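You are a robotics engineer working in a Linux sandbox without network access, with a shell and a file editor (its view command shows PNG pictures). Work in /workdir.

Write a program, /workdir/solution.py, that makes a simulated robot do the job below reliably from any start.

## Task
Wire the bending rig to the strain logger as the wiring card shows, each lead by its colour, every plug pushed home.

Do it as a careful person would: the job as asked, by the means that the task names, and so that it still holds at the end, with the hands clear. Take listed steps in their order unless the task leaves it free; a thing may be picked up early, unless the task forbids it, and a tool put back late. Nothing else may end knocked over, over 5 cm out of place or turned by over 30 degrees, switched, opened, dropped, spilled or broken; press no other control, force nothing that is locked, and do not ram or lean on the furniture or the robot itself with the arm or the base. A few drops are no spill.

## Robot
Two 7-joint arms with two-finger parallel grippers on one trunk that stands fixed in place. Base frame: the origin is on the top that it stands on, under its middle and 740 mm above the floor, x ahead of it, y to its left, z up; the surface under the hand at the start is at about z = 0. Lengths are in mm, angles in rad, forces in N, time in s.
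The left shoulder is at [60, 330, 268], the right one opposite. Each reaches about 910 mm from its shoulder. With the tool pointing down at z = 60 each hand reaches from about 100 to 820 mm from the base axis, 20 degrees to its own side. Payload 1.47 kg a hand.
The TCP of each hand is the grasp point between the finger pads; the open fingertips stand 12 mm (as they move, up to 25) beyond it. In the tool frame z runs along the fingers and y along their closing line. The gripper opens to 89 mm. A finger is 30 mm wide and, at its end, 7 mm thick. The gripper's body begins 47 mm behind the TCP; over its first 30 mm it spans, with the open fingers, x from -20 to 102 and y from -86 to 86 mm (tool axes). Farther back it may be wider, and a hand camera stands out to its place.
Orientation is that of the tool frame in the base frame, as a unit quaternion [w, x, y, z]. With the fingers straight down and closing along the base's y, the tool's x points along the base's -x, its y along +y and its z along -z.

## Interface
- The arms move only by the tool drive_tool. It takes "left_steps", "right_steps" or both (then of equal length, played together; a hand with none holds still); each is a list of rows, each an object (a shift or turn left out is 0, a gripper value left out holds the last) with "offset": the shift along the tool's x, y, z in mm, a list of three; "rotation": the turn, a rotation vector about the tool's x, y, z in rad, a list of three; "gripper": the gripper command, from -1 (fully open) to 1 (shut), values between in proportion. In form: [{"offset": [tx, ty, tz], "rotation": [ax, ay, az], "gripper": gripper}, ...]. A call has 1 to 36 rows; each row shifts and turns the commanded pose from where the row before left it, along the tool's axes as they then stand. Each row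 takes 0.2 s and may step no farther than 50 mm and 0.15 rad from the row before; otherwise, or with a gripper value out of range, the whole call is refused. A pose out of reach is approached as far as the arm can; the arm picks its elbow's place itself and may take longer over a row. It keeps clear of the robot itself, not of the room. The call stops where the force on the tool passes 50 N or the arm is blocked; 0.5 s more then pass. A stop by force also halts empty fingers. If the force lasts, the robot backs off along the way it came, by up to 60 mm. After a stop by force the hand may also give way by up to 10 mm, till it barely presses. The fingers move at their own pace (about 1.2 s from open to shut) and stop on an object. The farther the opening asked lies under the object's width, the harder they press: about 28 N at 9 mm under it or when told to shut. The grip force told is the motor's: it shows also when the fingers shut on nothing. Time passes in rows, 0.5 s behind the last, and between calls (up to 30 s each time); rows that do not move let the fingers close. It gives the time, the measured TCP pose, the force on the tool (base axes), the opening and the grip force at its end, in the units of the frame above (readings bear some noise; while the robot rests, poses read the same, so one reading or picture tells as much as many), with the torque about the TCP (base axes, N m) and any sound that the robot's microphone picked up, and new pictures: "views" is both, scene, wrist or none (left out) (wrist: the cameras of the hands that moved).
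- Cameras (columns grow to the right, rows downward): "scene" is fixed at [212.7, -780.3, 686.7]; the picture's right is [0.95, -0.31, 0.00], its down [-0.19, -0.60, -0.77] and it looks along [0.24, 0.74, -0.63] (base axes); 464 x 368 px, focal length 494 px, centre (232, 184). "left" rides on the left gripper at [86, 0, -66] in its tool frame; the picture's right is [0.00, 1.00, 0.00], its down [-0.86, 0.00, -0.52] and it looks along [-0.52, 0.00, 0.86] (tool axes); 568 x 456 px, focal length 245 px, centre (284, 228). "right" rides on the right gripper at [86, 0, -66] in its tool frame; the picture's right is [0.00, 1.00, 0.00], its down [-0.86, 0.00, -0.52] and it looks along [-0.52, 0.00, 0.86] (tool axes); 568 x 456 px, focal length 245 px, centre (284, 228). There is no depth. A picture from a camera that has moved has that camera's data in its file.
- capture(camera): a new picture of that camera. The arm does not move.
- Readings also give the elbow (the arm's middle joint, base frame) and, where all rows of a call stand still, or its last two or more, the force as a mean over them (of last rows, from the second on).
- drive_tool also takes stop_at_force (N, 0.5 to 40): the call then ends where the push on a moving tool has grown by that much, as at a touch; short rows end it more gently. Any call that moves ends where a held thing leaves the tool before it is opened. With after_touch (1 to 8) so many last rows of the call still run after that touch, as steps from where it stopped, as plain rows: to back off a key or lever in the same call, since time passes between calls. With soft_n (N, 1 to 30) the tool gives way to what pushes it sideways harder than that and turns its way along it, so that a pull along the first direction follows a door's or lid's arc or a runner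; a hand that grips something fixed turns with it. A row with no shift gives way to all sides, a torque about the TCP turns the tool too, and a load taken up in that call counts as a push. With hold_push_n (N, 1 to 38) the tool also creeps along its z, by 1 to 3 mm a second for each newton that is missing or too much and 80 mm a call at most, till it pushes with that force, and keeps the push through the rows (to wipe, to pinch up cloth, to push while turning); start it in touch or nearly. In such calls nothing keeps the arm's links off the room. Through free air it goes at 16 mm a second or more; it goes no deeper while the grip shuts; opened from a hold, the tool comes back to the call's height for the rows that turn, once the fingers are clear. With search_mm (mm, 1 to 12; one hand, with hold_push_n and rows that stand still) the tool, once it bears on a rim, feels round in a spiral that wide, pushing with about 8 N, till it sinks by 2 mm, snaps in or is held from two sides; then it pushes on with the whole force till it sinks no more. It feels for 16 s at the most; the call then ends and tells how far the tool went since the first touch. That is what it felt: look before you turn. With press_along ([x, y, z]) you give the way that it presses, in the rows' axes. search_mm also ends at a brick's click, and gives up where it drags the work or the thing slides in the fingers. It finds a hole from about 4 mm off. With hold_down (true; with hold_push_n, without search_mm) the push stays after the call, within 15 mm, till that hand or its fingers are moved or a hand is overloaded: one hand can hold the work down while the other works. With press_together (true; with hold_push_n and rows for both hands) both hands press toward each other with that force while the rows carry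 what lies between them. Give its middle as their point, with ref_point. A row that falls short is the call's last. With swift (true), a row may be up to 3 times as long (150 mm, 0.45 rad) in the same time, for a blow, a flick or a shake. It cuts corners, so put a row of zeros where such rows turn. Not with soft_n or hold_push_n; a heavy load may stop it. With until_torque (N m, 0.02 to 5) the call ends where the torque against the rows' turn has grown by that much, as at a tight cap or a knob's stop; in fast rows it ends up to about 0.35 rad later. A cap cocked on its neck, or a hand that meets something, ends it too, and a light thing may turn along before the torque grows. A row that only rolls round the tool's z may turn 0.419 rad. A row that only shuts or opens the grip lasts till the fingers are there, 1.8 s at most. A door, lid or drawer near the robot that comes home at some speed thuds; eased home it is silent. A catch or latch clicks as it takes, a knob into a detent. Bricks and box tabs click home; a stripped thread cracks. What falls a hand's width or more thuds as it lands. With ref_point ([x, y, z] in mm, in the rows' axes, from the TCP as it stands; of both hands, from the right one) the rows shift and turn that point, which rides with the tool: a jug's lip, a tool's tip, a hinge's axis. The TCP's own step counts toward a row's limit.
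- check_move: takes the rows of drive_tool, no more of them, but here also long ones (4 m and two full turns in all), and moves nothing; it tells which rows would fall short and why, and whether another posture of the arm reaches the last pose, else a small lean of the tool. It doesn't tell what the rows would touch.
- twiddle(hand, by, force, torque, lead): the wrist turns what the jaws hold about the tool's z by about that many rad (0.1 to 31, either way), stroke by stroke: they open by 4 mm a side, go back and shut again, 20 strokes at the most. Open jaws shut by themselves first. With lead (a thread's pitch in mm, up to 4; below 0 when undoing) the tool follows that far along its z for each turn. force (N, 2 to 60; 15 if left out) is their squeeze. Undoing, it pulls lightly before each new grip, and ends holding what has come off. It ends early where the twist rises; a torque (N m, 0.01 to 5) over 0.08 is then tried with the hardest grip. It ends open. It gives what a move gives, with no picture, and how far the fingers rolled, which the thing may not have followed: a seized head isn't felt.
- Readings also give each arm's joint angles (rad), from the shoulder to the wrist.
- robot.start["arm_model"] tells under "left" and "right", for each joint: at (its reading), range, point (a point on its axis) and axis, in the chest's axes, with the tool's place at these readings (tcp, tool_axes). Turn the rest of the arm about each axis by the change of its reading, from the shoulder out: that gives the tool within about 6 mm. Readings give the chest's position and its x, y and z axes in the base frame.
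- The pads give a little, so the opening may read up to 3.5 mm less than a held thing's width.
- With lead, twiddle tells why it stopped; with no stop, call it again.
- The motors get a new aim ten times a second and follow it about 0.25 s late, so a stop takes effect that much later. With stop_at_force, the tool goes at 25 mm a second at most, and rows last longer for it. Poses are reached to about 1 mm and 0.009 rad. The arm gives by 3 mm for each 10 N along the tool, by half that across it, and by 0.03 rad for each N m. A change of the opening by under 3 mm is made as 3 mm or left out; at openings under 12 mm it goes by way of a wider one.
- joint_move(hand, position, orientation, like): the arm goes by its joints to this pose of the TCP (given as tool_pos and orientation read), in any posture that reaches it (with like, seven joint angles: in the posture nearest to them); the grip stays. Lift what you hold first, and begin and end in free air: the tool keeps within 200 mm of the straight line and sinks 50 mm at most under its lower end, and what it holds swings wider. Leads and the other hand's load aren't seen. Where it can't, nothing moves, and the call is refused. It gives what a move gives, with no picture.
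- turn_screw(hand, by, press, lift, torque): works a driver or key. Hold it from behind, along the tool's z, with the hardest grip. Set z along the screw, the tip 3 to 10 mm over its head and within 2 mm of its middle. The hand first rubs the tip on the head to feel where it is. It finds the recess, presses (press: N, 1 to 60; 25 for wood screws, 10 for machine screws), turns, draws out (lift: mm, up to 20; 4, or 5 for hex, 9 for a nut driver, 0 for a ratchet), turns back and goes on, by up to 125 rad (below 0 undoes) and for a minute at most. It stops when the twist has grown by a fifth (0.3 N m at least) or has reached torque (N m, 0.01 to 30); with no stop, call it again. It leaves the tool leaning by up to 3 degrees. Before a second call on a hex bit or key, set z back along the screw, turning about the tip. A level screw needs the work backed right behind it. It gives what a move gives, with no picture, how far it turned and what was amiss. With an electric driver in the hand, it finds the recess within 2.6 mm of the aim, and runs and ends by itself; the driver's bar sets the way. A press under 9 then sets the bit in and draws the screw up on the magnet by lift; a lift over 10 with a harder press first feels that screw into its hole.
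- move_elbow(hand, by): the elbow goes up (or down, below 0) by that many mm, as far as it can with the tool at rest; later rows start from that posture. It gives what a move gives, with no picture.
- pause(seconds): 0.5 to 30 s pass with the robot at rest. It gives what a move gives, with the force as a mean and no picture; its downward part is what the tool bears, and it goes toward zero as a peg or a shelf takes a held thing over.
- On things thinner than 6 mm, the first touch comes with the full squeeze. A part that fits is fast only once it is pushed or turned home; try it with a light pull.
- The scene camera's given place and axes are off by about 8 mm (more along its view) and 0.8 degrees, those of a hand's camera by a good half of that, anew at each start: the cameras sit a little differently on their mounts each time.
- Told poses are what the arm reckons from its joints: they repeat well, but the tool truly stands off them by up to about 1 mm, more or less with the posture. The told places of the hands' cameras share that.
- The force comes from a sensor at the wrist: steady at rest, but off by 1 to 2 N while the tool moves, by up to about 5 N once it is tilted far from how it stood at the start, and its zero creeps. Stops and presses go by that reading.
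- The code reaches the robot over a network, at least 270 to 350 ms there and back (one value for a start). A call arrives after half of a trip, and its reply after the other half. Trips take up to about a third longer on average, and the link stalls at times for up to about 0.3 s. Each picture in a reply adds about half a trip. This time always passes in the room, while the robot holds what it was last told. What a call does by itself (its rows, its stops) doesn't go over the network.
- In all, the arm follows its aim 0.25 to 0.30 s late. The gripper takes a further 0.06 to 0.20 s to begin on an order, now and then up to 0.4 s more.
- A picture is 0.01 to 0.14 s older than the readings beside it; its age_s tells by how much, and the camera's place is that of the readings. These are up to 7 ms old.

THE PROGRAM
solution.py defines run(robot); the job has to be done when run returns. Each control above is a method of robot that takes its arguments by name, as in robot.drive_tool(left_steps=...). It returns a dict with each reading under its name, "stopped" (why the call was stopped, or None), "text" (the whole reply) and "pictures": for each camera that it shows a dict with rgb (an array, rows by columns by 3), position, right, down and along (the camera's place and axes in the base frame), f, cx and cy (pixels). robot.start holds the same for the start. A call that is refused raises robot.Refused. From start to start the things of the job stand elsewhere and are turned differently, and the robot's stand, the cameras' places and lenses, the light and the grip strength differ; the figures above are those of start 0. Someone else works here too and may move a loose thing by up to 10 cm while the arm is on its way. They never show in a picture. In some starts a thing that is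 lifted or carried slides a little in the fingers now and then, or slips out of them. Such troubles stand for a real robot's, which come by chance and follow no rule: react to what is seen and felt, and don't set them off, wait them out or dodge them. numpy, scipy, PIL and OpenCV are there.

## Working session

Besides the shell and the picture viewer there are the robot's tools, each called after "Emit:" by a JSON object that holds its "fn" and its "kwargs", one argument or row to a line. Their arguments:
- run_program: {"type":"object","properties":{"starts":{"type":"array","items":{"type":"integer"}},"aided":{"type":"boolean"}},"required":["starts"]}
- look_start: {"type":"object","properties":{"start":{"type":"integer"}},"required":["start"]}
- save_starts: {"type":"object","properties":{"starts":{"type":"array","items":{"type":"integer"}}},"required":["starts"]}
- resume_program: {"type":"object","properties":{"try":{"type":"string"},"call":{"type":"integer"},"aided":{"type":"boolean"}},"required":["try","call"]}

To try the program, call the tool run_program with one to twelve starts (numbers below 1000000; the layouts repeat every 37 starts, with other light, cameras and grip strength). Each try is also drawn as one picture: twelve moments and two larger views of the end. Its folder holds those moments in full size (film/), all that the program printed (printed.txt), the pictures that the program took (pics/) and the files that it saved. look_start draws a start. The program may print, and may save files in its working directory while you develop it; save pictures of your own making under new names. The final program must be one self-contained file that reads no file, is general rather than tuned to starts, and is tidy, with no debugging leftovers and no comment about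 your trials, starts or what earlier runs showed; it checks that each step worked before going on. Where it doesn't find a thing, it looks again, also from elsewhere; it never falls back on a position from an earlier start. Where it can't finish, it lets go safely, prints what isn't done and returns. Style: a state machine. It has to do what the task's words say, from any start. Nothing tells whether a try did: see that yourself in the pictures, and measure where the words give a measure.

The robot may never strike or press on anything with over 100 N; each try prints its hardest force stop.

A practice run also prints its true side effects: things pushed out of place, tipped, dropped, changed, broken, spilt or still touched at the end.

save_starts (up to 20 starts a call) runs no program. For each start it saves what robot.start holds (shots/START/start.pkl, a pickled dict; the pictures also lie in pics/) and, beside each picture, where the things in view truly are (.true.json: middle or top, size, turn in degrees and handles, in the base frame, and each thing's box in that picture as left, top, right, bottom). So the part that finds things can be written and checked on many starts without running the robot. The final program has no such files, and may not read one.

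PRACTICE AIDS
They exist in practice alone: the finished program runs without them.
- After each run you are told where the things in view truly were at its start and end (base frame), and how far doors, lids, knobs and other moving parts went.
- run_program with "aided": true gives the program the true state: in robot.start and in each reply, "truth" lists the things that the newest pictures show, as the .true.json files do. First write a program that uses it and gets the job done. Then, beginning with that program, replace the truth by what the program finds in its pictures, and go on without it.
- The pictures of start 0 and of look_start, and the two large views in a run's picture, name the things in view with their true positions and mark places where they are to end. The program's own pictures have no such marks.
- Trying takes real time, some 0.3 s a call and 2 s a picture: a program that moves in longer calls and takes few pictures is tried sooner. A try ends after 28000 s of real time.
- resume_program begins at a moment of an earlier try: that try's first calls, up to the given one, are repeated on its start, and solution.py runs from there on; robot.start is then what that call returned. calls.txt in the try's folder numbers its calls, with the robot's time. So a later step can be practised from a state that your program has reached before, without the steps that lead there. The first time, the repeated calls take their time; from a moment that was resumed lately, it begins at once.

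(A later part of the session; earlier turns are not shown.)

```bash
cd /workdir && wc -l parts/* && cat parts/60_job.py
```

```text
   180 parts/10_geometry.py
   266 parts/20_view.py
   247 parts/30_plugs.py
    93 parts/40_card.py
   346 parts/45_bench.py
   152 parts/50_arms.py
   688 parts/60_job.py
    24 parts/dev_col.py
    49 parts/dev_collect.py
    26 parts/dev_ins.py
    17 parts/dev_ins2.py
    22 parts/dev_reach.py
    43 parts/dev_rec.py
    27 parts/dev_wig.py
  2180 total


# ---------------------------------------------------------------- the job

# Viewpoints of a hand: x, y toward its own side, z, yaw toward its own side and lean in degrees.
SEARCH_POINTS = ((300, 180, 220, 0, 25), (250, 140, 260, 0, 30), (340, 280, 240, 5, 25), (380, 120, 240, 0, 30))
SURVEY_POINTS = ((370, 200, 285, 0, -15), (320, 380, 250, 90, -10), (320, 200, 250, 80, -10), (300, 160, 230, 0, 8))
REST_POINT = (380, 240, 290, 0, 0)
# The same, but x and y count from the middle of the instrument's front.
CALIBRATION_POINTS = ((-110, 0, 170, 0, 20), (-75, 55, 110, -8, 30), (-80, -55, 110, 0, 30), (-110, -10, 125, 60, 15),
                      (-90, -100, 125, 45, 10), (-90, 0, 100, 30, 3), (-70, 20, 110, 0, 4))

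CRUISE_HEIGHT = 110.0
HAUL_HEIGHT = 85.0
SNAG_FORCE = 9.0
ENTERED_GAP = 9.5       # a plug that shows less of its pin is in the hole
HOME_GAP = 1.7          # a plug that shows more of its pin is not home
MOST_SETBACKS = 20      # for each lead
MOST_INTERRUPTIONS = 20


class State(Enum):
    FIND_INSTRUMENTS = auto()
    READ_CARD = auto()
    SURVEY = auto()
    CHOOSE = auto()
    SHIFT = auto()
    PICK = auto()
    CARRY = auto()
    INSERT = auto()
    PRESS_HOME = auto()
    UNPLUG = auto()
    PUT_DOWN = auto()
    INSPECT = auto()
    RECOVER = auto()
    FINISH = auto()


def viewpoint(hand, x, y, z, yaw, lean, instrument=None):
    side = SIDE[hand]
    if instrument is None:
        return Pose(np.array([x, side * y, z], float), tool_axes(side * deg(yaw), deg(lean)))
    return Pose(instrument.point(x, side * y, z), tool_axes(instrument.yaw + side * deg(yaw), deg(lean)))


class Job:
    """Each state is the method of its name, which returns the next state."""

    def __init__(self, robot):
        self.robot = robot
        self.arms = Arms(robot)
        self.bench = Bench()
        self.chosen = []
        self.held = {}
        self.setbacks = Counter()
        self.awkward = None     # the end whose plug is being shifted
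        self.shifts = Counter()  # of each end since the last plug went in
        self.interruptions = 0
        self.phantoms = []

    def run(self):
        state = State.FIND_INSTRUMENTS
        while state and self.interruptions <= MOST_INTERRUPTIONS + 5:
            trace('STATE', state.name)
            try:
                state = getattr(self, state.name.lower())()
            except (Interrupted, self.robot.Refused):
                self.interruptions += 1
                state = State.RECOVER
        self.report()

    # ------------------------------------------------------------ getting about

    def route(self, hand, goal, lowest=CRUISE_HEIGHT):
        """Up, across and down to goal, as high as it takes to pass over what stands between."""
        start = self.arms.pose(hand)
        opening, margin = (14, 25) if hand in self.held else (30, 12)
        half_turn = turn((wrist_turn(hand, goal.yaw) - wrist_turn(hand, start.yaw)) / 2 * UP)
        for floor in np.arange(lowest, 330, 15):
            up, over = (pose.at_height(max(pose.pos[2], floor)) for pose in (start, goal))
            half = Pose(up.pos, half_turn @ up.axes).steps_to(Pose(over.pos, half_turn.T @ over.axes), 999, 9, 2)[0]
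            if all(self.bench.clearance(pose, opening) > margin
                   for pose in [up, *up.steps_to(half, 20), *half.steps_to(over, 20)]):
                break
        return [up, half, over, goal]

    def travel(self, goals, openings=None):
        self.arms.move({hand: self.route(hand, goal) for hand, goal in goals.items()}, openings=openings)

    def haul(self, goals, lowest=HAUL_HEIGHT):
        """Travels with a lead: slowly, and no farther if its cord catches."""
        self.arms.move({hand: self.route(hand, goal, lowest) for hand, goal in goals.items()}, stop_at_force=SNAG_FORCE)

    def make_room(self, hand, poses):
        """Takes the other hand aside if it is near where this one will work."""
        other = OTHER[hand]
        needed = max(SIDE[other] * pose.pos[1] for pose in poses) + 300
        if other not in self.held and SIDE[other] * self.arms.pose(other).pos[1] < needed:
            aside = np.clip(needed + 30, 300, 640)
            self.travel({other: viewpoint(other, 420 - 0.3 * aside, aside, 300, 20, 0)})

    def clear_above(self, pose):
        while self.bench.clearance(pose, 30) < 14:
            pose = pose.shifted(5 * UP)
        return pose

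    def look_from(self, hand, pose, opening=20):
        self.make_room(hand, [pose])
        self.travel({hand: self.clear_above(pose)}, {hand: opening})
        return self.arms.look(hand)

    def let_go(self, hand, opening):
        self.held.pop(hand, None)
        self.arms.grip(hand, opening)
        self.arms.withdraw(hand, self.arms.pose(hand).shifted(45 * UP))

    def rise(self, hand):
        """Draws an empty hand slowly up. A cord that has caught on the fingers is given slack till it comes off."""
        arms, low = self.arms, self.arms.pose(hand)
        for opening in (0, 50, 0):
            if low.pos[2] > 220 or not arms.feel(hand, arms.pose(hand).at_height(230), gently=0):
                return
            slack = 40 * unit(arms.force(hand) * FLAT)
            trace('HOOKED', hand, arms.pose(hand).pos, arms.force(hand))
            arms.feel(hand, self.clear_above(arms.pose(hand).shifted(slack).at_height(60)), gently=0, force=SNAG_FORCE)
            arms.grip(hand, opening)

    # ------------------------------------------------------------ the instruments and the card

    def find_instruments(self):
        for hand in HANDS:
            if self.arms.readings[hand + "_joint angles"][6] > 0:
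                self.arms.unwind(hand, viewpoint(hand, 330, 220, 320, 0, 0))
        greenness = {}
        for hand in HANDS:
            for point in SEARCH_POINTS:
                view = self.look_from(hand, viewpoint(hand, *point), FULL_OPENING)
                places = [place for rings, place in socket_rows(view) if rings.min() > 0.2 and SIDE[hand] * place[1] > 0]
                if places:
                    self.bench.instruments[hand] = Instrument("logger", places[0])
                    greenness[hand] = front_greenness(view, places[0])
                    break
            else:
                return State.FINISH
        self.bench.instruments[max(greenness, key=greenness.get)].kind = "rig"
        for hand in HANDS:
            self.calibrate_hand(hand)
        return State.READ_CARD

    def calibrate_hand(self, hand):
        """Finds how the hand's camera sits, and where its instrument stands, from several views of the rings."""
        instrument, views, seen, miss = self.bench.instruments[hand], [], [], np.inf
        for point in CALIBRATION_POINTS:
            pose = self.clear_above(viewpoint(hand, *point, instrument))
            if self.arms.reaches(hand, self.route(hand, pose)):
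                views.append(self.look_from(hand, pose))
                seen += ring_sightings(views[-1], instrument, range(SOCKETS), 12)
                if seen:
                    self.arms.mounts[hand], instrument.place, miss = calibrate(seen, instrument, self.arms.mounts[hand])
        trace('cal', hand, len(views), len(seen), miss, self.arms.mounts[hand] * [1, 1, 1, 57, 57, 57], instrument.place * [1, 1, 57.3])
        if len(seen) < 12 or miss > 0.8:
            raise Interrupted("the sockets were not seen well")
        instrument.labels = label_pictures(views, instrument)

    def locate(self, view, instrument):
        free = self.bench.free_sockets(instrument)
        return track(view, instrument, free) or relocate(view, instrument, free)

    def check_instruments(self):
        """Looks for an instrument anew if none of the latest views shows it in its place."""
        for hand, instrument in self.bench.instruments.items():
            if not self.bench.in_place(instrument):
                for point in SEARCH_POINTS:
                    if self.locate(self.look_from(hand, viewpoint(hand, *point), FULL_OPENING), instrument):
                        break
                trace('PIC relocated', hand, instrument.place * [1, 1, 57.3])

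    def read_card(self):
        """Reads the card from one place after another till two readings agree."""
        instruments = self.bench.instruments
        hand = next(hand for hand in HANDS if instruments[hand].kind == "logger")
        x, y = min(instruments[hand].place[0] + 70, 450), SIDE[hand] * instruments[hand].place[1]
        readings = []
        for back, aside, z, lean in ((40, 0, 330, 45), (0, 0, 340, 45), (0, -70, 380, 40), (20, 70, 380, 40),
                                     (80, 0, 330, 48), (40, -200, 360, 42), (40, -300, 360, 42)):
            view = self.look_from(hand, viewpoint(hand, x - back, y + aside, z, 0, lean), FULL_OPENING)
            wiring, sureness = card_wiring(view, instruments.values())
            trace('PIC card', sureness)
            if sureness > 0.012:
                if wiring in readings:
                    self.bench.ends = [End(colour, instrument, sockets[instrument.kind], side)
                                       for colour, sockets in wiring.items() for side, instrument in instruments.items()]
                    trace('wiring', [(e.colour[0], e.socket) for e in self.bench.ends], dev_save(self))
                    return State.SURVEY
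                readings.append(wiring)
        return State.FINISH

    # ------------------------------------------------------------ finding and choosing plugs

    def open_ends(self):
        return [end for end in self.bench.ends if not end.socketed and self.setbacks[end.colour] < MOST_SETBACKS]

    def survey(self):
        """Looks for the loose plugs from two places, and from further ones while any is missing."""
        wanted = Counter(end.colour for end in self.open_ends())
        if not wanted:
            return State.INSPECT
        self.bench.views, sighted = [], {colour: [] for colour in wanted}
        for number, point in enumerate(SURVEY_POINTS):
            self.travel({hand: viewpoint(hand, *point) for hand in HANDS}, dict.fromkeys(HANDS, 20))
            for hand in HANDS:
                self.arms.raise_elbow(hand)
                view = self.arms.look(hand)
                trace('PIC survey')
                self.bench.views.append(view)
                for colour in wanted:
                    sighted[colour] += lying_plugs(view, colour, self.bench.solids(), view.pos, 380)
            best = {colour: self.likeliest(sighted[colour])[:count] for colour, count in wanted.items()}
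            if number and all(len(best[colour]) == wanted[colour] and best[colour][-1].score > 0.62 for colour in wanted):
                break
        self.check_instruments()
        for colour, plugs in best.items():
            ends = [end for end in self.open_ends() if end.colour == colour]
            for end in ends:
                end.plug = max(plugs, key=lambda plug: SIDE[end.hand] * plug.along(60)[1], default=None)
                if end.plug and len(plugs) < len(ends) and SIDE[end.hand] * end.plug.along(60)[1] < 0:
                    end.plug = None
            trace('seen', colour, [e.plug and (*e.plug.centre[:2].round().astype(int).tolist(), round(e.plug.yaw * 57.3), round(e.plug.score * 100)) for e in ends])
        return State.CHOOSE

    def likeliest(self, plugs):
        """The distinct plugs among these sightings that can be of one lead; those count less where none was found."""
        def credit(plug):
            return plug.score - 0.08 * sum(np.linalg.norm(plug.centre - spot) < 12 for spot in self.phantoms)

        plugs = [plug for plug in plugs if plug.score > 0.45 and not self.bench.behind_instruments(plug.centre)]
        plugs = distinct(sorted(plugs, key=credit, reverse=True))
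        return [plug for plug in plugs if np.linalg.norm(plug.centre - plugs[0].centre) < LEAD_LENGTH + 25]

    def urgency(self, colour):
        """A lead that is begun or lies near the instruments goes early, one that has given trouble late."""
        ends = self.bench.lead(colour)
        distance = np.mean([self.bench.instrument_distance(end.plug.centre) for end in ends if end.plug])
        return 30 * any(end.socketed for end in ends) - 0.03 * distance - 4 * self.setbacks[colour]

    def choose(self):
        """Has plugs shifted that lie badly or would come under a finished lead; then takes the next lead."""
        bench = self.bench
        lying = [end for end in self.open_ends() if end.plug]
        if not lying:
            return State.INSPECT
        bench.plan_order({end.colour: self.urgency(end.colour) for end in lying})
        first = bench.order[0]
        trace('lead', first, ''.join(c[0] for c in bench.order))
        grasps = []
        for end in sorted(lying, key=lambda end: (bench.order.index(end.colour), -bench.awkwardness(end))):
            if end.colour == first:
                grasp = self.first_in_reach(bench.barrel_grasps(end))
                trace('choose', end.colour, end.hand, grasp and (grasp.hand, grasp.opening, round(float(grasp.cost), 2)), bench.instrument_distance(end.plug.centre))
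                if not (grasp and grasp.cost < 1 + self.shifts[end]) and self.plan_shift(end, urgent=True):
                    return State.SHIFT
                grasps += [grasp] if grasp else []
            elif self.shifts[end] < 3 and bench.covered(end, [first]) and self.plan_shift(end, urgent=False):
                return State.SHIFT
        if not grasps:
            self.setbacks[first] += 4
            return State.SURVEY
        apart = sum(SIDE[grasp.hand] * grasp.pose.pos[1] for grasp in grasps)
        self.chosen = grasps if apart > 280 and all(grasp.hand == grasp.end.hand for grasp in grasps) else grasps[:1]
        return State.PICK

    def hover(self, grasp):
        return self.clear_above(grasp.pose.shifted(70 * UP))

    def first_in_reach(self, grasps):
        return next((grasp for grasp in grasps[:8]
                     if self.arms.reaches(grasp.hand, [*self.route(grasp.hand, self.hover(grasp)), grasp.pose])), None)

    def plan_shift(self, end, urgent):
        """Chooses a grasp on an awkward plug, its cord or the lead's other plug to move it by; False if none will do."""
        bench, partner = self.bench, self.bench.partner(end)
        choices = bench.end_grasps(end), bench.cord_grasps(end), bench.end_grasps(partner) if partner.plug else []
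        gains = {grasp: bench.best_shift(grasp, end)[1] for grasp in filter(None, map(self.first_in_reach, choices))}
        trace('shift options', end.colour, end.hand, [(g.kind, g.end.hand[0], g.hand[0], round(float(g.cost), 1), round(float(c), 1)) for g, c in gains.items()])
< truncated lines 301-416 >
...               trace('LOST', hand, grasp.end.colour, self.arms.opening(hand))
                self.setbacks[grasp.end.colour] += 1
                self.let_go(hand, 26)

    def before_socket(self, grasp, distance):
        seat = grasp.end.seat()
        return grasp.pose_for(seat.along(BARREL_END - PIN_TIP - distance), seat.yaw, grasp.tilt)

    def over_socket(self, grasp):
        return self.clear_above(self.before_socket(grasp, 30).at_height(CRUISE_HEIGHT))

    def choose_tilt(self, grasp):
        """Takes the best tilt with which the arm gets to the socket and away again."""
        tilts = self.bench.tilts(grasp.end, grasp.hand)
        for grasp.tilt in [*tilts[:3], tilts[0]]:
            home = self.before_socket(grasp, BARREL_END - PIN_TIP)
            if self.arms.reaches(grasp.hand, [*self.route(grasp.hand, self.over_socket(grasp)), home, home.shifted(60 * UP)]):
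                break
        trace('tilt', grasp.end.colour, grasp.hand, np.degrees(grasp.tilt), np.degrees(tilts[:3]))

    def unfinished(self):
        """The plugs that are in their sockets but not home."""
        return [end for end in self.bench.ends
                if end.socketed and not end.home and self.setbacks[end.colour] < MOST_SETBACKS + 4]

    def carry(self):
        """Brings what is held over its socket; a second hand waits aside if the sockets are close."""
        self.forget_lost()
        if not self.held:
            return State.PRESS_HOME if self.unfinished() else State.SURVEY
        for grasp in self.held.values():
            if grasp.tilt is None:
                self.choose_tilt(grasp)
        goals = {hand: self.over_socket(grasp) for hand, grasp in self.held.items()}
        first = next(iter(goals))
        if len(goals) == 2:
            second = goals[OTHER[first]]
            lacking = max(250 - (goals["left"].pos - goals["right"].pos)[1], 0)
            goals[OTHER[first]] = self.clear_above(second.shifted(-SIDE[first] * lacking * leftward(second.yaw)))
        else:
            self.make_room(first, goals.values())
        try:
            self.haul(goals)
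        except Interrupted:
            trace('SNAG', [self.arms.force(h) for h in goals], [self.arms.pose(h).pos for h in goals])
            self.arms.call("pause", seconds=0.5)
            self.forget_lost()
            if len(self.held) == len(goals):
                self.give_back()
            return State.CARRY
        return State.INSERT

    def give_back(self):
        """Lays a lead that has caught on something back where it was taken."""
        self.haul({hand: grasp.pose.shifted(10 * UP) for hand, grasp in self.held.items()}, lowest=0)
        for grasp in list(self.held.values()):
            self.note_miss(grasp)
            self.set_down(grasp)

    def fit_to_insert(self, view, grasp):
        """Whether the right plug is held, with no other cord, and so that the hand can bring it to its seat."""
        seat, colour = grasp.end.seat(), grasp.end.colour
        hand = grasp.pose_for(seat.centre, seat.yaw, grasp.tilt).to_base(gripper_surface(14))
        plug = Plug(view.tool.to_base(grasp.plug.centre), view.tool.axes @ grasp.plug.axis)
        trace('fit', plug_colour(view, plug), fouled(view, colour, plug), self.bench.instrument_distance(hand).min())
        return (plug_colour(view, plug) == colour and not fouled(view, colour, plug)
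                and grasp.plug.centre[2] < FINGERTIP + 0.5 and self.bench.instrument_distance(hand).min() > -6)

    def way_to_go(self, grasp):
        """From the tip of a held plug's pin to where it is when the plug is home."""
        return grasp.end.seat().along(PIN_TIP) - self.arms.pose(grasp.hand).to_base(grasp.plug.along(PIN_TIP))

    def enter_hole(self, grasp):
        """Feels the pin into its hole, with a search only if it meets the rim; True if it is in."""
        arms, hand, inward = self.arms, grasp.hand, grasp.end.instrument.inward
        arms.move({hand: [self.before_socket(grasp, 14).at_height(arms.pose(hand).pos[2] - 10),
                          self.before_socket(grasp, 6)]}, 10)
        arms.move({hand: [self.before_socket(grasp, 4)]})
        arms.feel(hand, self.before_socket(grasp, BARREL_END - PIN_TIP), gently=20, force=6)
        trace('feel', self.way_to_go(grasp) @ np.column_stack([inward, np.cross(UP, inward), UP]), arms.force(hand))
        if self.way_to_go(grasp) @ inward < ENTERED_GAP:
            return True
        sank = arms.search(hand, inward, grasp.plug.along(PIN_TIP))
        gap, astray = self.way_to_go(grasp) @ inward, np.linalg.norm(np.cross(self.way_to_go(grasp), inward))
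        trace('search', sank, 'gap', gap, 'astray', astray, arms.force(hand))
        return "snap" in arms.heard or sank and gap < ENTERED_GAP and astray < 2.5 or arms.held_sideways(hand)

    def insert(self):
        """Checks the socket's place and the hold on the plug, feels the pin into the hole and pushes it home."""
        arms = self.arms
        self.forget_lost()
        if not self.held:
            return State.CARRY
        hand, grasp = next(iter(self.held.items()))
        end, view = grasp.end, arms.look(hand)
        expected = end.seat().centre
        located = self.locate(view, end.instrument)
        seen = held_plug(view, grasp.plug)
        trace('PIC held', end.colour, hand, 'track', located, end.seat().centre - expected, 'hold', grasp.plug.centre, 'seen', seen.centre, np.degrees(np.arcsin(seen.axis[2])), seen.score, 'gap', arms.opening(hand), dev_hold(end.colour, arms.pose(hand)))
        if seen.score > 0.38:
            grasp.plug = seen
        if np.linalg.norm(end.seat().centre - expected) > 8:
            return State.CARRY
        if not (located and self.fit_to_insert(view, grasp)):
            self.setbacks[end.colour] += 2
            return State.PUT_DOWN
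        arms.heard = ""
        inward = end.instrument.inward
        if not self.enter_hole(grasp):
            self.setbacks[end.colour] += 1
            grasp.tries += 1
            arms.move({hand: [arms.pose(hand).shifted(-20 * inward)]}, 3)
            return State.CARRY if grasp.tries < 2 else State.PUT_DOWN
        if "snap" not in arms.heard:
            arms.push(hand, inward, most=22, room=np.clip(self.way_to_go(grasp) @ inward, 3, 10) + 0.5)
        end.socketed, end.home, end.plug = True, "snap" in arms.heard, None
        self.shifts.clear()
        trace('INSERTED', end.colour, end.hand, end.home, arms.force(hand))
        self.let_go(hand, 26)
        return State.CARRY

    def look_at_socket(self, end, aside=0):
        """A view from above the socket; None if the instrument is not to be found in it."""
        left = end.instrument.socket_offset(end.socket) + aside
        outward = max(15 - np.degrees(wrist_room(end.hand, end.seat(), 0)), 0)
        pose = viewpoint(end.hand, -20, SIDE[end.hand] * left + outward, 140, outward, 0, end.instrument)
        view = self.look_from(end.hand, pose, 70)
        return view if self.locate(view, end.instrument) else None

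    def press_home(self):
        """Presses a plug that did not snap in from behind, where it can't slide through the fingers."""
        end = self.unfinished()[0]
        self.setbacks[end.colour] += 2
        plug = self.look_at_plug(end)
        if not plug:
            return State.CARRY
        gap = end.gap(plug.centre)
        if end.presses >= 2 and gap > HOME_GAP:
            return State.UNPLUG
        end.presses += 1
        if self.grip_socketed(end, plug, BOOT_GRIP_POINT) > 5:
            force, _ = self.push_steadied(end, plug.axis, most=37, room=gap + 5)
            end.home = "snap" in self.arms.heard or force > 30 and gap < HOME_GAP
            trace('PRESSED', end.colour, end.hand, end.home, force)
        self.let_go(end.hand, 24)
        return State.CARRY

    def unplug(self):
        """Draws out a plug that will not go home, as when a cord is pinched under it, to start it afresh."""
        arms, end = self.arms, self.unfinished()[0]
        hand, end.presses = end.hand, 0
        plug = self.look_at_plug(end)
        if not plug:
            return State.CARRY
        if self.grip_socketed(end, plug, GRIP_POINT) > 11:
            pose = arms.pose(hand)
            if self.push_steadied(end, -plug.axis, most=30, room=16)[1] > 14:
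                end.socketed = False
                self.held[hand] = Grasp(end, "barrel", hand, pose, 26, 0, tilt=0.0,
                                        plug=Plug(pose.to_tool(plug.centre), plug.axis @ pose.axes))
                arms.withdraw(hand, pose.shifted(-30 * plug.axis))
                trace('UNPLUGGED', end.colour, hand, arms.opening(hand))
                return State.PUT_DOWN
        self.let_go(hand, 24)
        return State.CARRY

    def look_at_plug(self, end):
        """The plug in that end's socket. If there is none to be seen, that is looked into."""
        view = self.look_at_socket(end)
        plug = view and socketed_plug(view, end.colour, end.seat())
        trace('PIC press', end.colour, end.hand, plug and end.gap(plug.centre))
        if not plug:
            self.judge(end)
        return plug

    def grip_socketed(self, end, plug, grip_point):
        """Shuts the fingers on a plug in its socket and returns their opening; 0 if they did not get there."""
        axes = tool_axes(plug.yaw, GRIP_LEAN, self.bench.tilts(end, end.hand)[0])
        pose = Pose.placing(grip_point, plug.centre, axes)
        self.travel({end.hand: pose.shifted(40 * UP - 3 * plug.axis)}, {end.hand: 24})
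        return 0 if self.arms.feel(end.hand, pose, gently=0, force=6) else self.arms.grip(end.hand, 0)

    def push_steadied(self, end, way, most, room):
        """Pushes or pulls a socketed plug while the other hand keeps the light logger from sliding."""
        other = OTHER[end.hand]
        clear = end.instrument.kind == "logger" and self.steady(other, end)
        self.arms.heard = ""
        outcome = self.arms.push(end.hand, way, most, room)
        if clear:
            self.arms.withdraw(other, clear)
        return outcome

    def steady(self, hand, end):
        """Holds the logger down near that end's socket. Returns the pose to withdraw to, or None."""
        logger, side = end.instrument, SIDE[hand]
        axes = tool_axes(logger.yaw + side * np.pi / 2, deg(-38))
        for aside, depth in ((55, 65), (80, 75), (110, 85)):
            left = np.clip(logger.socket_offset(end.socket) + side * aside, -125, 125)
            pose = Pose.placing(np.array([-15, 0, FINGERTIP]), logger.point(depth, left, LOGGER_HEIGHT), axes)
            near, clear = pose.shifted(15 * UP), pose.shifted(15 * UP - 90 * axes[:, 2])
            way = [*self.route(hand, clear), near]
            if self.arms.reaches(hand, [*way, pose]):
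                self.arms.move({hand: way}, 25, {hand: 25})
                if self.arms.feel(hand, pose.shifted(-8 * UP), gently=20):
                    self.arms.hold_down(hand, 25)
                trace('STEADY', aside, self.arms.pose(hand).pos - pose.pos, self.arms.force(hand))
                return clear
        trace('NO STEADY')
        return None

    def put_down(self):
        """Lays one held plug in a free place, to be taken afresh."""
        self.forget_lost()
        if self.held:
            hand, grasp = next(iter(self.held.items()))
            try:
                if grasp.tilt is not None:
                    yaw = SIDE[hand] * deg(70)
                    grasp.end.plug = Plug(grasp.end.seat().along(-120) * FLAT + PLUG_RADIUS * UP, heading(yaw))
                    grasp.pose = grasp.pose_for(grasp.end.plug.centre, yaw)
                    goal = self.clear_above(grasp.pose.shifted(self.bench.best_shift(grasp, grasp.end)[0] + 55 * UP))
                    self.make_room(hand, [goal])
                    self.haul({hand: goal})
            finally:
                self.set_down(grasp)
        return State.CARRY

    def recover(self):
        """After a move that went wrong: frees the wrists, has what is held laid down and draws the hands up."""
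        for hand in HANDS:
            if hand not in self.held:
                self.arms.grip(hand, max(self.arms.opening(hand), 24))
            self.arms.free_wrist(hand)
        if self.held:
            return State.PUT_DOWN
        for hand in HANDS:
            self.rise(hand)
            pose = self.arms.pose(hand)
            self.arms.feel(hand, pose.shifted(60 * unit(viewpoint(hand, *REST_POINT).pos - pose.pos)), gently=0)
        if self.interruptions > MOST_INTERRUPTIONS:
            return State.FINISH
        return State.CARRY if self.bench.ends else State.FIND_INSTRUMENTS

    # ------------------------------------------------------------ the end

    def inspect(self):
        """Looks at every socket, more closely if it is not as believed, and takes up again what is amiss."""
        for hand in HANDS:
            ends = sorted((end for end in self.bench.ends if end.hand == hand), key=lambda end: end.socket)
            for group in (ends[:3], ends[3:]):
                view = self.look_at_socket(group[1])
                trace('PIC inspect', hand, bool(view))
                for end in group:
                    if not self.as_believed(view, end):
                        self.judge(end)
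        for end in self.open_ends():
            self.setbacks[end.colour] += 2
        return State.CARRY if self.open_ends() or self.unfinished() else State.FINISH

    @staticmethod
    def as_believed(view, end):
        plug = view and socketed_plug(view, end.colour, end.seat())
        trace('  seat', end.colour, end.home, plug and end.gap(plug.centre), plug and plug.score)
        return end.home and end.gap(plug.centre) < HOME_GAP if plug else not end.socketed

    def judge(self, end):
        """Settles by closer looks whether a doubtful plug is home, only started or not in its socket."""
        views = list(filter(None, (self.look_at_socket(end, aside) for aside in (-12, 12))))
        gaps = [end.gap(plug.centre) for view in views if (plug := socketed_plug(view, end.colour, end.seat()))]
        trace('judge', end.colour, end.hand, len(views), gaps)
        if views:
            end.socketed = bool(gaps)
            end.home = end.home and end.socketed and np.mean(gaps) < HOME_GAP

    def finish(self):
        if self.bench.instruments:
            self.travel({hand: viewpoint(hand, *REST_POINT) for hand in HANDS})
        return None

    def report(self):
        if not self.bench.ends:
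            print("Not done: no lead is plugged in, as the instruments or the wiring card could not be made out.")
        for end in self.bench.ends:
            if not end.home:
                print(f"Not done: the {end.colour} lead is not home in socket {end.socket + 1} of the {end.instrument.kind}.")


def run(robot):
    Job(robot).run()
```

```bash
cd /workdir && cat parts/45_bench.py
```

```text
# ---------------------------------------------------------------- planning

GRIP_LEAN = deg(4)                              # keeps the hand's body off the logger
GRIP_POINT = np.array([-7.0, 0.0, 20.0])        # where the barrel's middle sits in the fingers
BOOT_GRIP_POINT = np.array([-32.5, 0.0, 18.0])  # the same, when they hold the boot behind it
GRIP_WIDTH = {"barrel": 2 * PLUG_RADIUS, "ends": 2 * BARREL_END, "cord": 2 * CORD_RADIUS}


@dataclass(eq=False)
class End:
    """One end of a lead and the socket that it belongs in."""
    colour: str
    instrument: Instrument
    socket: int
    hand: str               # the one on the instrument's side
    socketed: bool = False  # its pin is in the socket
    home: bool = False      # and it is pushed all the way
    plug: Plug = None       # where it was last seen lying
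    presses: int = 0        # on its boot, since it was put in

    def seat(self):
        inward = self.instrument.inward
        return Plug(self.instrument.socket(self.socket) - BARREL_END * inward, inward)

    def gap(self, centre):
        """How far a plug with its middle there is from being home."""
        return (self.seat().centre - centre) @ self.instrument.inward


@dataclass(eq=False)
class Grasp:
    """A hold on a plug's barrel, on the barrel's two ends or on the cord behind it."""
    end: End
    kind: str
    hand: str
    pose: Pose
    opening: float
    cost: float
    behind: float = 0.0     # how far along the lead from the plug's middle
    plug: Plug = None       # in the tool frame, once it is held
    tilt: float = None      # of the hand about the plug, at the socket
    tries: int = 0          # to find the hole

    @property
    def spot(self):
        return self.pose.to_base(FINGERTIP * UP) * FLAT

    def pose_for(self, centre, yaw, tilt=0.0):
        """The pose that puts the held plug there, level."""
        lean = np.arctan2(self.plug.axis[2], -self.plug.axis[0])
        return Pose.placing(self.plug.centre, centre, tool_axes(yaw, lean, tilt))


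def wrist_turn(hand, yaw):
    """The tool's yaw, counted from the middle of what that wrist can turn."""
    return wrap(yaw - SIDE[hand] * np.pi / 2)


def shoulder_distance(hand, points):
    return np.hypot(points[..., 0] - SHOULDER[0], points[..., 1] - SIDE[hand] * SHOULDER[1])


def comfortable(hand, pose):
    """Whether the pose is well clear of the arm's joint limits, of the trunk and of both columns."""
    wrist, camera = pose.to_base([(0, 0, -150), (100, 0, -80)])
    return (180 < shoulder_distance(hand, wrist) < 720 and shoulder_distance(hand, camera) > 115 and wrist[0] > 95
            and shoulder_distance(OTHER[hand], wrist) > 200 and abs(wrist_turn(hand, pose.yaw)) < deg(112))


def wrist_room(hand, seat, tilt):
    """About how far the last joint is from its stop, which it meets when the hand points away from the shoulder."""
    bearing = np.arctan2(seat.centre[1] - SIDE[hand] * SHOULDER[1], seat.centre[0] - SHOULDER[0])
    return SIDE[hand] * (seat.yaw - bearing - 2 * tilt)


def level_distance(points, line):
    """From each point to the nearest point of a line, as seen from above."""
    return np.linalg.norm(points[..., None, :2] - line[:, :2], axis=-1).min(axis=-1, initial=999)


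def enclosed(points, line):
    """Whether each point lies within the line, closed end to end, as seen from above."""
    outline = line[:, :2].astype(np.float32)
    return np.array([cv2.pointPolygonTest(outline, point[:2].tolist(), False) > 0 for point in points])


class Bench:
    """What is known of the things on the table, and the choice of grasps and places among them."""

    def __init__(self):
        self.instruments = {}
        self.ends = []
        self.views = []
        self.missed = []    # grasps that did not work
        self.order = ()     # the colours of the leads still to do

    def lead(self, colour):
        return [end for end in self.ends if end.colour == colour]

    def partner(self, end):
        return next(other for other in self.lead(end.colour) if other is not end)

    def seated(self, but=None):
        return [end.seat() for end in self.ends if end.socketed and end is not but]

    def lying(self, but):
        return [end.plug for end in self.ends if end.plug and end is not but]

    def free_sockets(self, instrument):
        return [end.socket for end in self.ends if end.instrument is instrument and not end.socketed]

    def solids(self):
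        return ([block for each in self.instruments.values() for block in each.corners()]
                + [plug.corners() for plug in self.seated()])

    def in_place(self, instrument):
        """Whether any of the latest views shows the instrument's labels or its plugs where they should be."""
        ends = [end for end in self.ends if end.instrument is instrument and end.socketed]
        return any(track(view, replace(instrument), self.free_sockets(instrument))
                   or 2 * sum(bool(socketed_plug(view, end.colour, end.seat())) for end in ends) > len(ends)
                   for view in self.views)

    def arch(self, colour):
        """Points along the bow that a lead makes in front of the instruments once both its plugs are in."""
        a, b = (end.seat() for end in self.lead(colour))
        t = np.linspace(0, 1, 50)
        blend = np.column_stack([(1 - t) ** 3, 3 * t * (1 - t) ** 2, 3 * t * t * (1 - t), t ** 3])
        for reach in range(40, 400, 10):
            bow = blend @ [*a.along([-BOOT_END, -reach]), *b.along([-reach, -BOOT_END])]
            if np.linalg.norm(np.diff(bow, axis=0), axis=1).sum() > CORD_LENGTH - 10:
                break
        return np.array([a.centre, *bow, b.centre])

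    def finished(self):
        return [colour for colour in COLOURS if all(end.socketed for end in self.lead(colour))]

    def earlier(self, colour):
        """The leads that will be finished when that one's turn comes."""
        return [*self.finished(), *itertools.takewhile(lambda other: other != colour, self.order)]

    def arches(self):
        return np.reshape([self.arch(colour) for colour in self.finished()], (-1, 3))

    def overhang(self, centres, colours):
        """How much the bows of these leads would hinder a grasp in each of the places."""
        return np.max([0 * centres[:, 0], *(np.maximum(46 - level_distance(centres, arch), 0) + 25 * enclosed(centres, arch)
                                            for arch in map(self.arch, colours))], axis=0)

    def covered(self, end, colours):
        return self.overhang(end.plug.centre[None], colours)[0] > 10

    def behind_instruments(self, point):
        return min(self.instruments.values(), key=lambda each: each.distance(point)).local(point)[0] > 105

    def instrument_distance(self, points):
        return np.min([each.distance(points) for each in self.instruments.values()], axis=0, initial=999)

    @staticmethod
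    def plug_clearance(pose, opening, plugs):
        if not plugs:
            return 999.0
        stations, radii = np.array([(-22, 4), (-10, 7.5), (-3, 7), (3, 7), (10, 7.5), (21, 1.5), (27, 1.5)]).T
        points = pose.to_tool([plug.along(stations) for plug in plugs])
        return min((block_distance(points, low, high) - radii).min() for low, high in gripper_blocks(opening))

    def clearance(self, pose, opening, but=None):
        """The room between the hand and all that is fixed: the instruments and the plugs in them."""
        return min(self.instrument_distance(pose.to_base(gripper_surface(round(opening)))).min(),
                   self.plug_clearance(pose, opening, self.seated(but)))

    def tilts(self, end, hand):
        """Tilts of the hand at that end's socket, the best for its wrist and the other instrument's corner first."""
        seat = end.seat()

        def cost(tilt):
            pose = Pose.placing(GRIP_POINT, seat.along(-6), tool_axes(seat.yaw, GRIP_LEAN, tilt))
            lacking = max(4 - self.clearance(pose, 26, but=end), 0)
            return abs(tilt) + 2 * max(deg(22) - wrist_room(hand, seat, tilt), 0) + 0.3 * lacking

        return sorted(deg(np.arange(-25, 26, 5)), key=cost)

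    # ------------------------------------------------------------ grasps

    def other_leads(self, colour, points):
        """Whether every view that shows a point has a lead of another colour there."""
        taken, shown = np.ones(points.shape[:-1], bool), np.zeros(points.shape[:-1], bool)
        for view in self.views:
            visible = view.sample(view.unhidden, points) > 0.99
            taken &= (view.sample(view.other_leads[colour], points) > 0.3) | ~visible
            shown |= visible
        return taken & shown

    def clutter(self, colour, footprints):
        """For each footprint, the shares of it with other cords on the table and in the air."""
        points = footprints[:, :, None] * FLAT + np.outer([3, 14, 22, 30, 38, 46], UP)
        taken = self.other_leads(colour, points)
        return taken[..., 0].mean(axis=1), taken[..., 1:].any(axis=-1).mean(axis=1)

    def rated(self, end, kind, options):
        """The options (hand, pose, opening, cost, ...) that have room, as grasps, the best first."""
        grasps, arches = [], self.arches()
        for hand, pose, opening, cost, *more in options:
            if not comfortable(hand, pose) or min(self.clearance(pose.shifted(lift * UP), opening)
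                                                  for lift in (0, 15, 30)) < 4:
                continue
            between = np.linspace(-opening / 2, opening / 2, 8)
            under = np.outer([-1, 1], opening / 2 + np.linspace(1, 7, 4)).ravel()
            low, high = self.clutter(end.colour, pose.to_base(
                [[(x, y, FINGERTIP) for x in np.linspace(-15, 15, 11) for y in strip] for strip in (between, under)]))
            tangle = low @ {"barrel": (6, 4), "ends": (0.5, 0.5), "cord": (25, 10)}[kind] + high @ (10, 4)
            cost += tangle * (2.5 if level_distance(pose.pos, arches) < 45 else 1)
            cost += 0.5 * max(2 - self.plug_clearance(pose, opening, self.lying(but=end)), 0)
            cost += 2 * sum(miss.kind == kind and np.linalg.norm(miss.pose.pos - pose.pos) < 20 for miss in self.missed)
            grasps.append(Grasp(end, kind, hand, pose, opening, cost, *more))
        return sorted(grasps, key=lambda grasp: grasp.cost)

    def barrel_grasps(self, end):
        """Grasps from which the plug can be pushed in: across the barrel, the camera behind it."""
        axes = tool_axes(end.plug.yaw, GRIP_LEAN)
        return self.rated(end, "barrel", [
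            (hand, Pose.placing(GRIP_POINT + [along, aside, 0], end.plug.centre, axes), opening,
             cost + 0.1 * abs(along) + 1.5 * (hand != end.hand))
            for hand in HANDS for along in (0, -4)
            for opening, aside, cost in ((26, 0, 0), (23, 1.5, 0.1), (23, -1.5, 0.1), (20, 0, 0.3))])

    def end_grasps(self, end):
        """Grasps along the plug, for which the hand needs little room beside it."""
        return self.rated(end, "ends", [
            (hand, Pose.placing(np.array([aside, 0, FINGERTIP + 1]), end.plug.centre,
                                tool_axes(end.plug.yaw + way * np.pi / 2, deg(lean))), 42,
             1 + 0.03 * abs(lean) + 0.05 * abs(aside) + (hand != end.hand))
            for hand in HANDS for way in (1, -1) for lean in (0, 12, 24, -12) for aside in (0, -6)])

    def cord_grasps(self, end):
        """Pinches of the cord where it shows plainly."""
        traces = [follow_cord(view, end.colour, end.plug, 320) for view in self.views]
        points, shown = max(traces, key=lambda found: found[1].mean() + found[1][:10].mean())
        options = []
        for k in range(5, len(points) - 3, 2):
            if shown[k - 3:k + 4].min() > 0.45 and shown[:k].mean() > 0.5:
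                run = points[k - 3] - points[k + 3]
                middle = points[k - 2:k + 3].mean(axis=0) * FLAT
                options += [(hand, Pose.placing(FINGERTIP * UP, middle, tool_axes(np.arctan2(run[1], run[0]) + flip)),
                             18, 2 + 0.02 * k + 0.3 * (hand != end.hand), BOOT_END + (k + 1) * CORD_STRIDE)
                            for hand in HANDS for flip in (0, np.pi)]
        return self.rated(end, "cord", options)

    # ------------------------------------------------------------ places

    def cramping(self, end, centres, yaws):
        """How much room the hand would lack to take that end's plug by its barrel in each of these places."""
        cameras = centres - 95 * heading(yaws) + 65 * UP
        return np.maximum([2 * (85 - self.instrument_distance(centres)), 2 * (45 - self.instrument_distance(cameras)),
                           0.3 * (70 + end.instrument.local(centres)[:, 0]), 205 - shoulder_distance(end.hand, centres),
                           0.3 * (170 - centres[:, 0]), -0.5 * SIDE[end.hand] * centres[:, 1]], 0).sum(axis=0)

    def place_costs(self, end, centres, yaws):
        """How awkward these places would be for that end's plug, with the other leads counted in."""
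        centres = centres * FLAT + PLUG_RADIUS * UP
        spots = np.array([(a, b) for a in np.linspace(-27, 15, 8) for b in np.linspace(-22, 22, 11)])
        low, high = self.clutter(end.colour, centres[:, None] + spots[:, :1] * heading(yaws)[:, None]
                                 + spots[:, 1:] * leftward(yaws)[:, None])
        crowding = sum(np.maximum(2 * (32 - plug.distance(centres)), 0) for plug in self.lying(but=end))
        return (self.cramping(end, centres, yaws) + self.overhang(centres, self.earlier(end.colour))
                + crowding + 90 * low + 120 * high)

    def dangers(self, end, centres):
        """How near these places are to an instrument's foot or side, the robot or the table's edge."""
        return np.maximum([3 * (28 - self.instrument_distance(centres)), 15 + end.instrument.local(centres)[:, 0],
                           165 - shoulder_distance(end.hand, centres), 115 - centres[:, 0],
                           3 * (np.abs(centres[:, 1]) - 475)], 0).sum(axis=0)

    def awkwardness(self, end):
        centres = end.plug.centre[None]
        return (self.place_costs(end, centres, np.array([end.plug.yaw])) + self.dangers(end, centres))[0]

    def plan_order(self, urgency):
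        """Orders the leads, each with its urgency, so that the least shifting keeps loose plugs from under the bows.

        A lead's two plugs can be moved toward the instruments one by one, but along the lead only together.
        """
        sideways, forward = np.mgrid[-180:181:15, -120:121:15]
        moves = np.column_stack([forward.ravel(), sideways.ravel(), np.zeros(forward.size)])
        effort = 6 * (sideways != 0) + 0.05 * np.abs(sideways) + 12 * (forward != 0) + 0.1 * np.abs(forward)
        costs, overhangs = {}, {}
        for end in (end for end in self.ends if end.plug):
            centres = end.plug.centre + moves
            costs[end] = effort.ravel() + self.cramping(end, centres, end.plug.yaw) + self.dangers(end, centres)
            overhangs[end] = {colour: self.overhang(centres, [colour]) for colour in COLOURS}

        @lru_cache(maxsize=None)
        def trouble(colour, earlier):
            totals = [costs[end] + np.max([0 * costs[end], *map(overhangs[end].get, earlier)], axis=0)
                      for end in self.lead(colour) if end.plug]
            return np.reshape(totals, (-1, *effort.shape)).min(axis=2).sum(axis=0).min()

        finished, planned = frozenset(self.finished()), tuple(colour for colour in self.order if colour in urgency)
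        self.order = min(itertools.permutations(urgency), key=lambda order: 10 * (order != planned) + sum(
            trouble(colour, finished.union(order[:rank])) + rank * urgency[colour] for rank, colour in enumerate(order)))

    @staticmethod
    def outcomes(end, grasp, moves):
        """Where that end's plug comes to lie, and how turned, for each move of a grasp; and how far it is pushed.

        A short piece of cord is stiff. A long one draws the plug after it once taut, and pushes it only if straight.
        """
        start = end.plug.centre * FLAT
        distance = np.linalg.norm(start - grasp.spot)
        length = max(grasp.behind if end is grasp.end else LEAD_LENGTH - grasp.behind, distance)
        stiff = np.clip((200 - length) / 170, 0, 1)
        trail = start - grasp.spot - moves
        pulled = np.maximum(np.linalg.norm(trail, axis=1) - length, 0) * (1 - stiff)
        pushed = np.maximum(distance - np.linalg.norm(trail, axis=1), 0) * (1 - stiff)
        shove = 0.6 * np.exp((distance - length) / 25) * unit(start - grasp.spot)
        pointing = end.plug.axis + pulled[:, None] / 60 * unit(trail)
        return (start + stiff * moves - pulled[:, None] * unit(trail) + np.outer(pushed, shove),
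                np.arctan2(pointing[:, 1], pointing[:, 0]), pushed)

    def best_shift(self, grasp, target):
        """The move of a grasp on a lead that leaves the target's plug in the best place, and what is gained by it."""
        moves = np.array([0 * UP, *(length * heading(deg(way)) for length in (*range(24, 120, 10), *range(130, 290, 20))
                                    for way in range(0, 360, 12))])
        costs = np.zeros(len(moves))
        for end in self.lead(target.colour):
            if end.plug:
                centres, yaws, pushed = self.outcomes(end, grasp, moves)
                awkward = self.place_costs(end, centres, yaws)
                costs += awkward if end is target else 0.6 * np.minimum(awkward, 60)
                costs += 0.2 * pushed + self.dangers(end, centres)
            elif end.socketed:
                spans = np.linalg.norm(grasp.spot + moves - end.seat().centre, axis=1)
                costs[spans > max(LEAD_LENGTH - 60 - grasp.behind, spans[0])] = np.inf
        efforts = (0.14 * np.linalg.norm(moves, axis=1) + 18 * self.crosses_arch(grasp, moves)
                   + 0.5 * self.overhang(grasp.spot + moves, self.finished()))
        for k in np.argsort(costs + efforts)[:np.isfinite(costs).sum()]:
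            if k and all(comfortable(grasp.hand, pose) and self.clearance(pose, grasp.opening) > 4
                         for pose in grasp.pose.steps_to(grasp.pose.shifted(moves[k]), 30)):
                return moves[k], costs[0] - costs[k]
        return 0 * UP, -np.inf

    def crosses_arch(self, grasp, moves):
        """Whether the fingers would sweep a finished lead on each of these moves."""
        ways = grasp.spot + np.multiply.outer(np.linspace(0.2, 1, 9), moves)
        return level_distance(ways, self.arches()).min(axis=0) < 30
```

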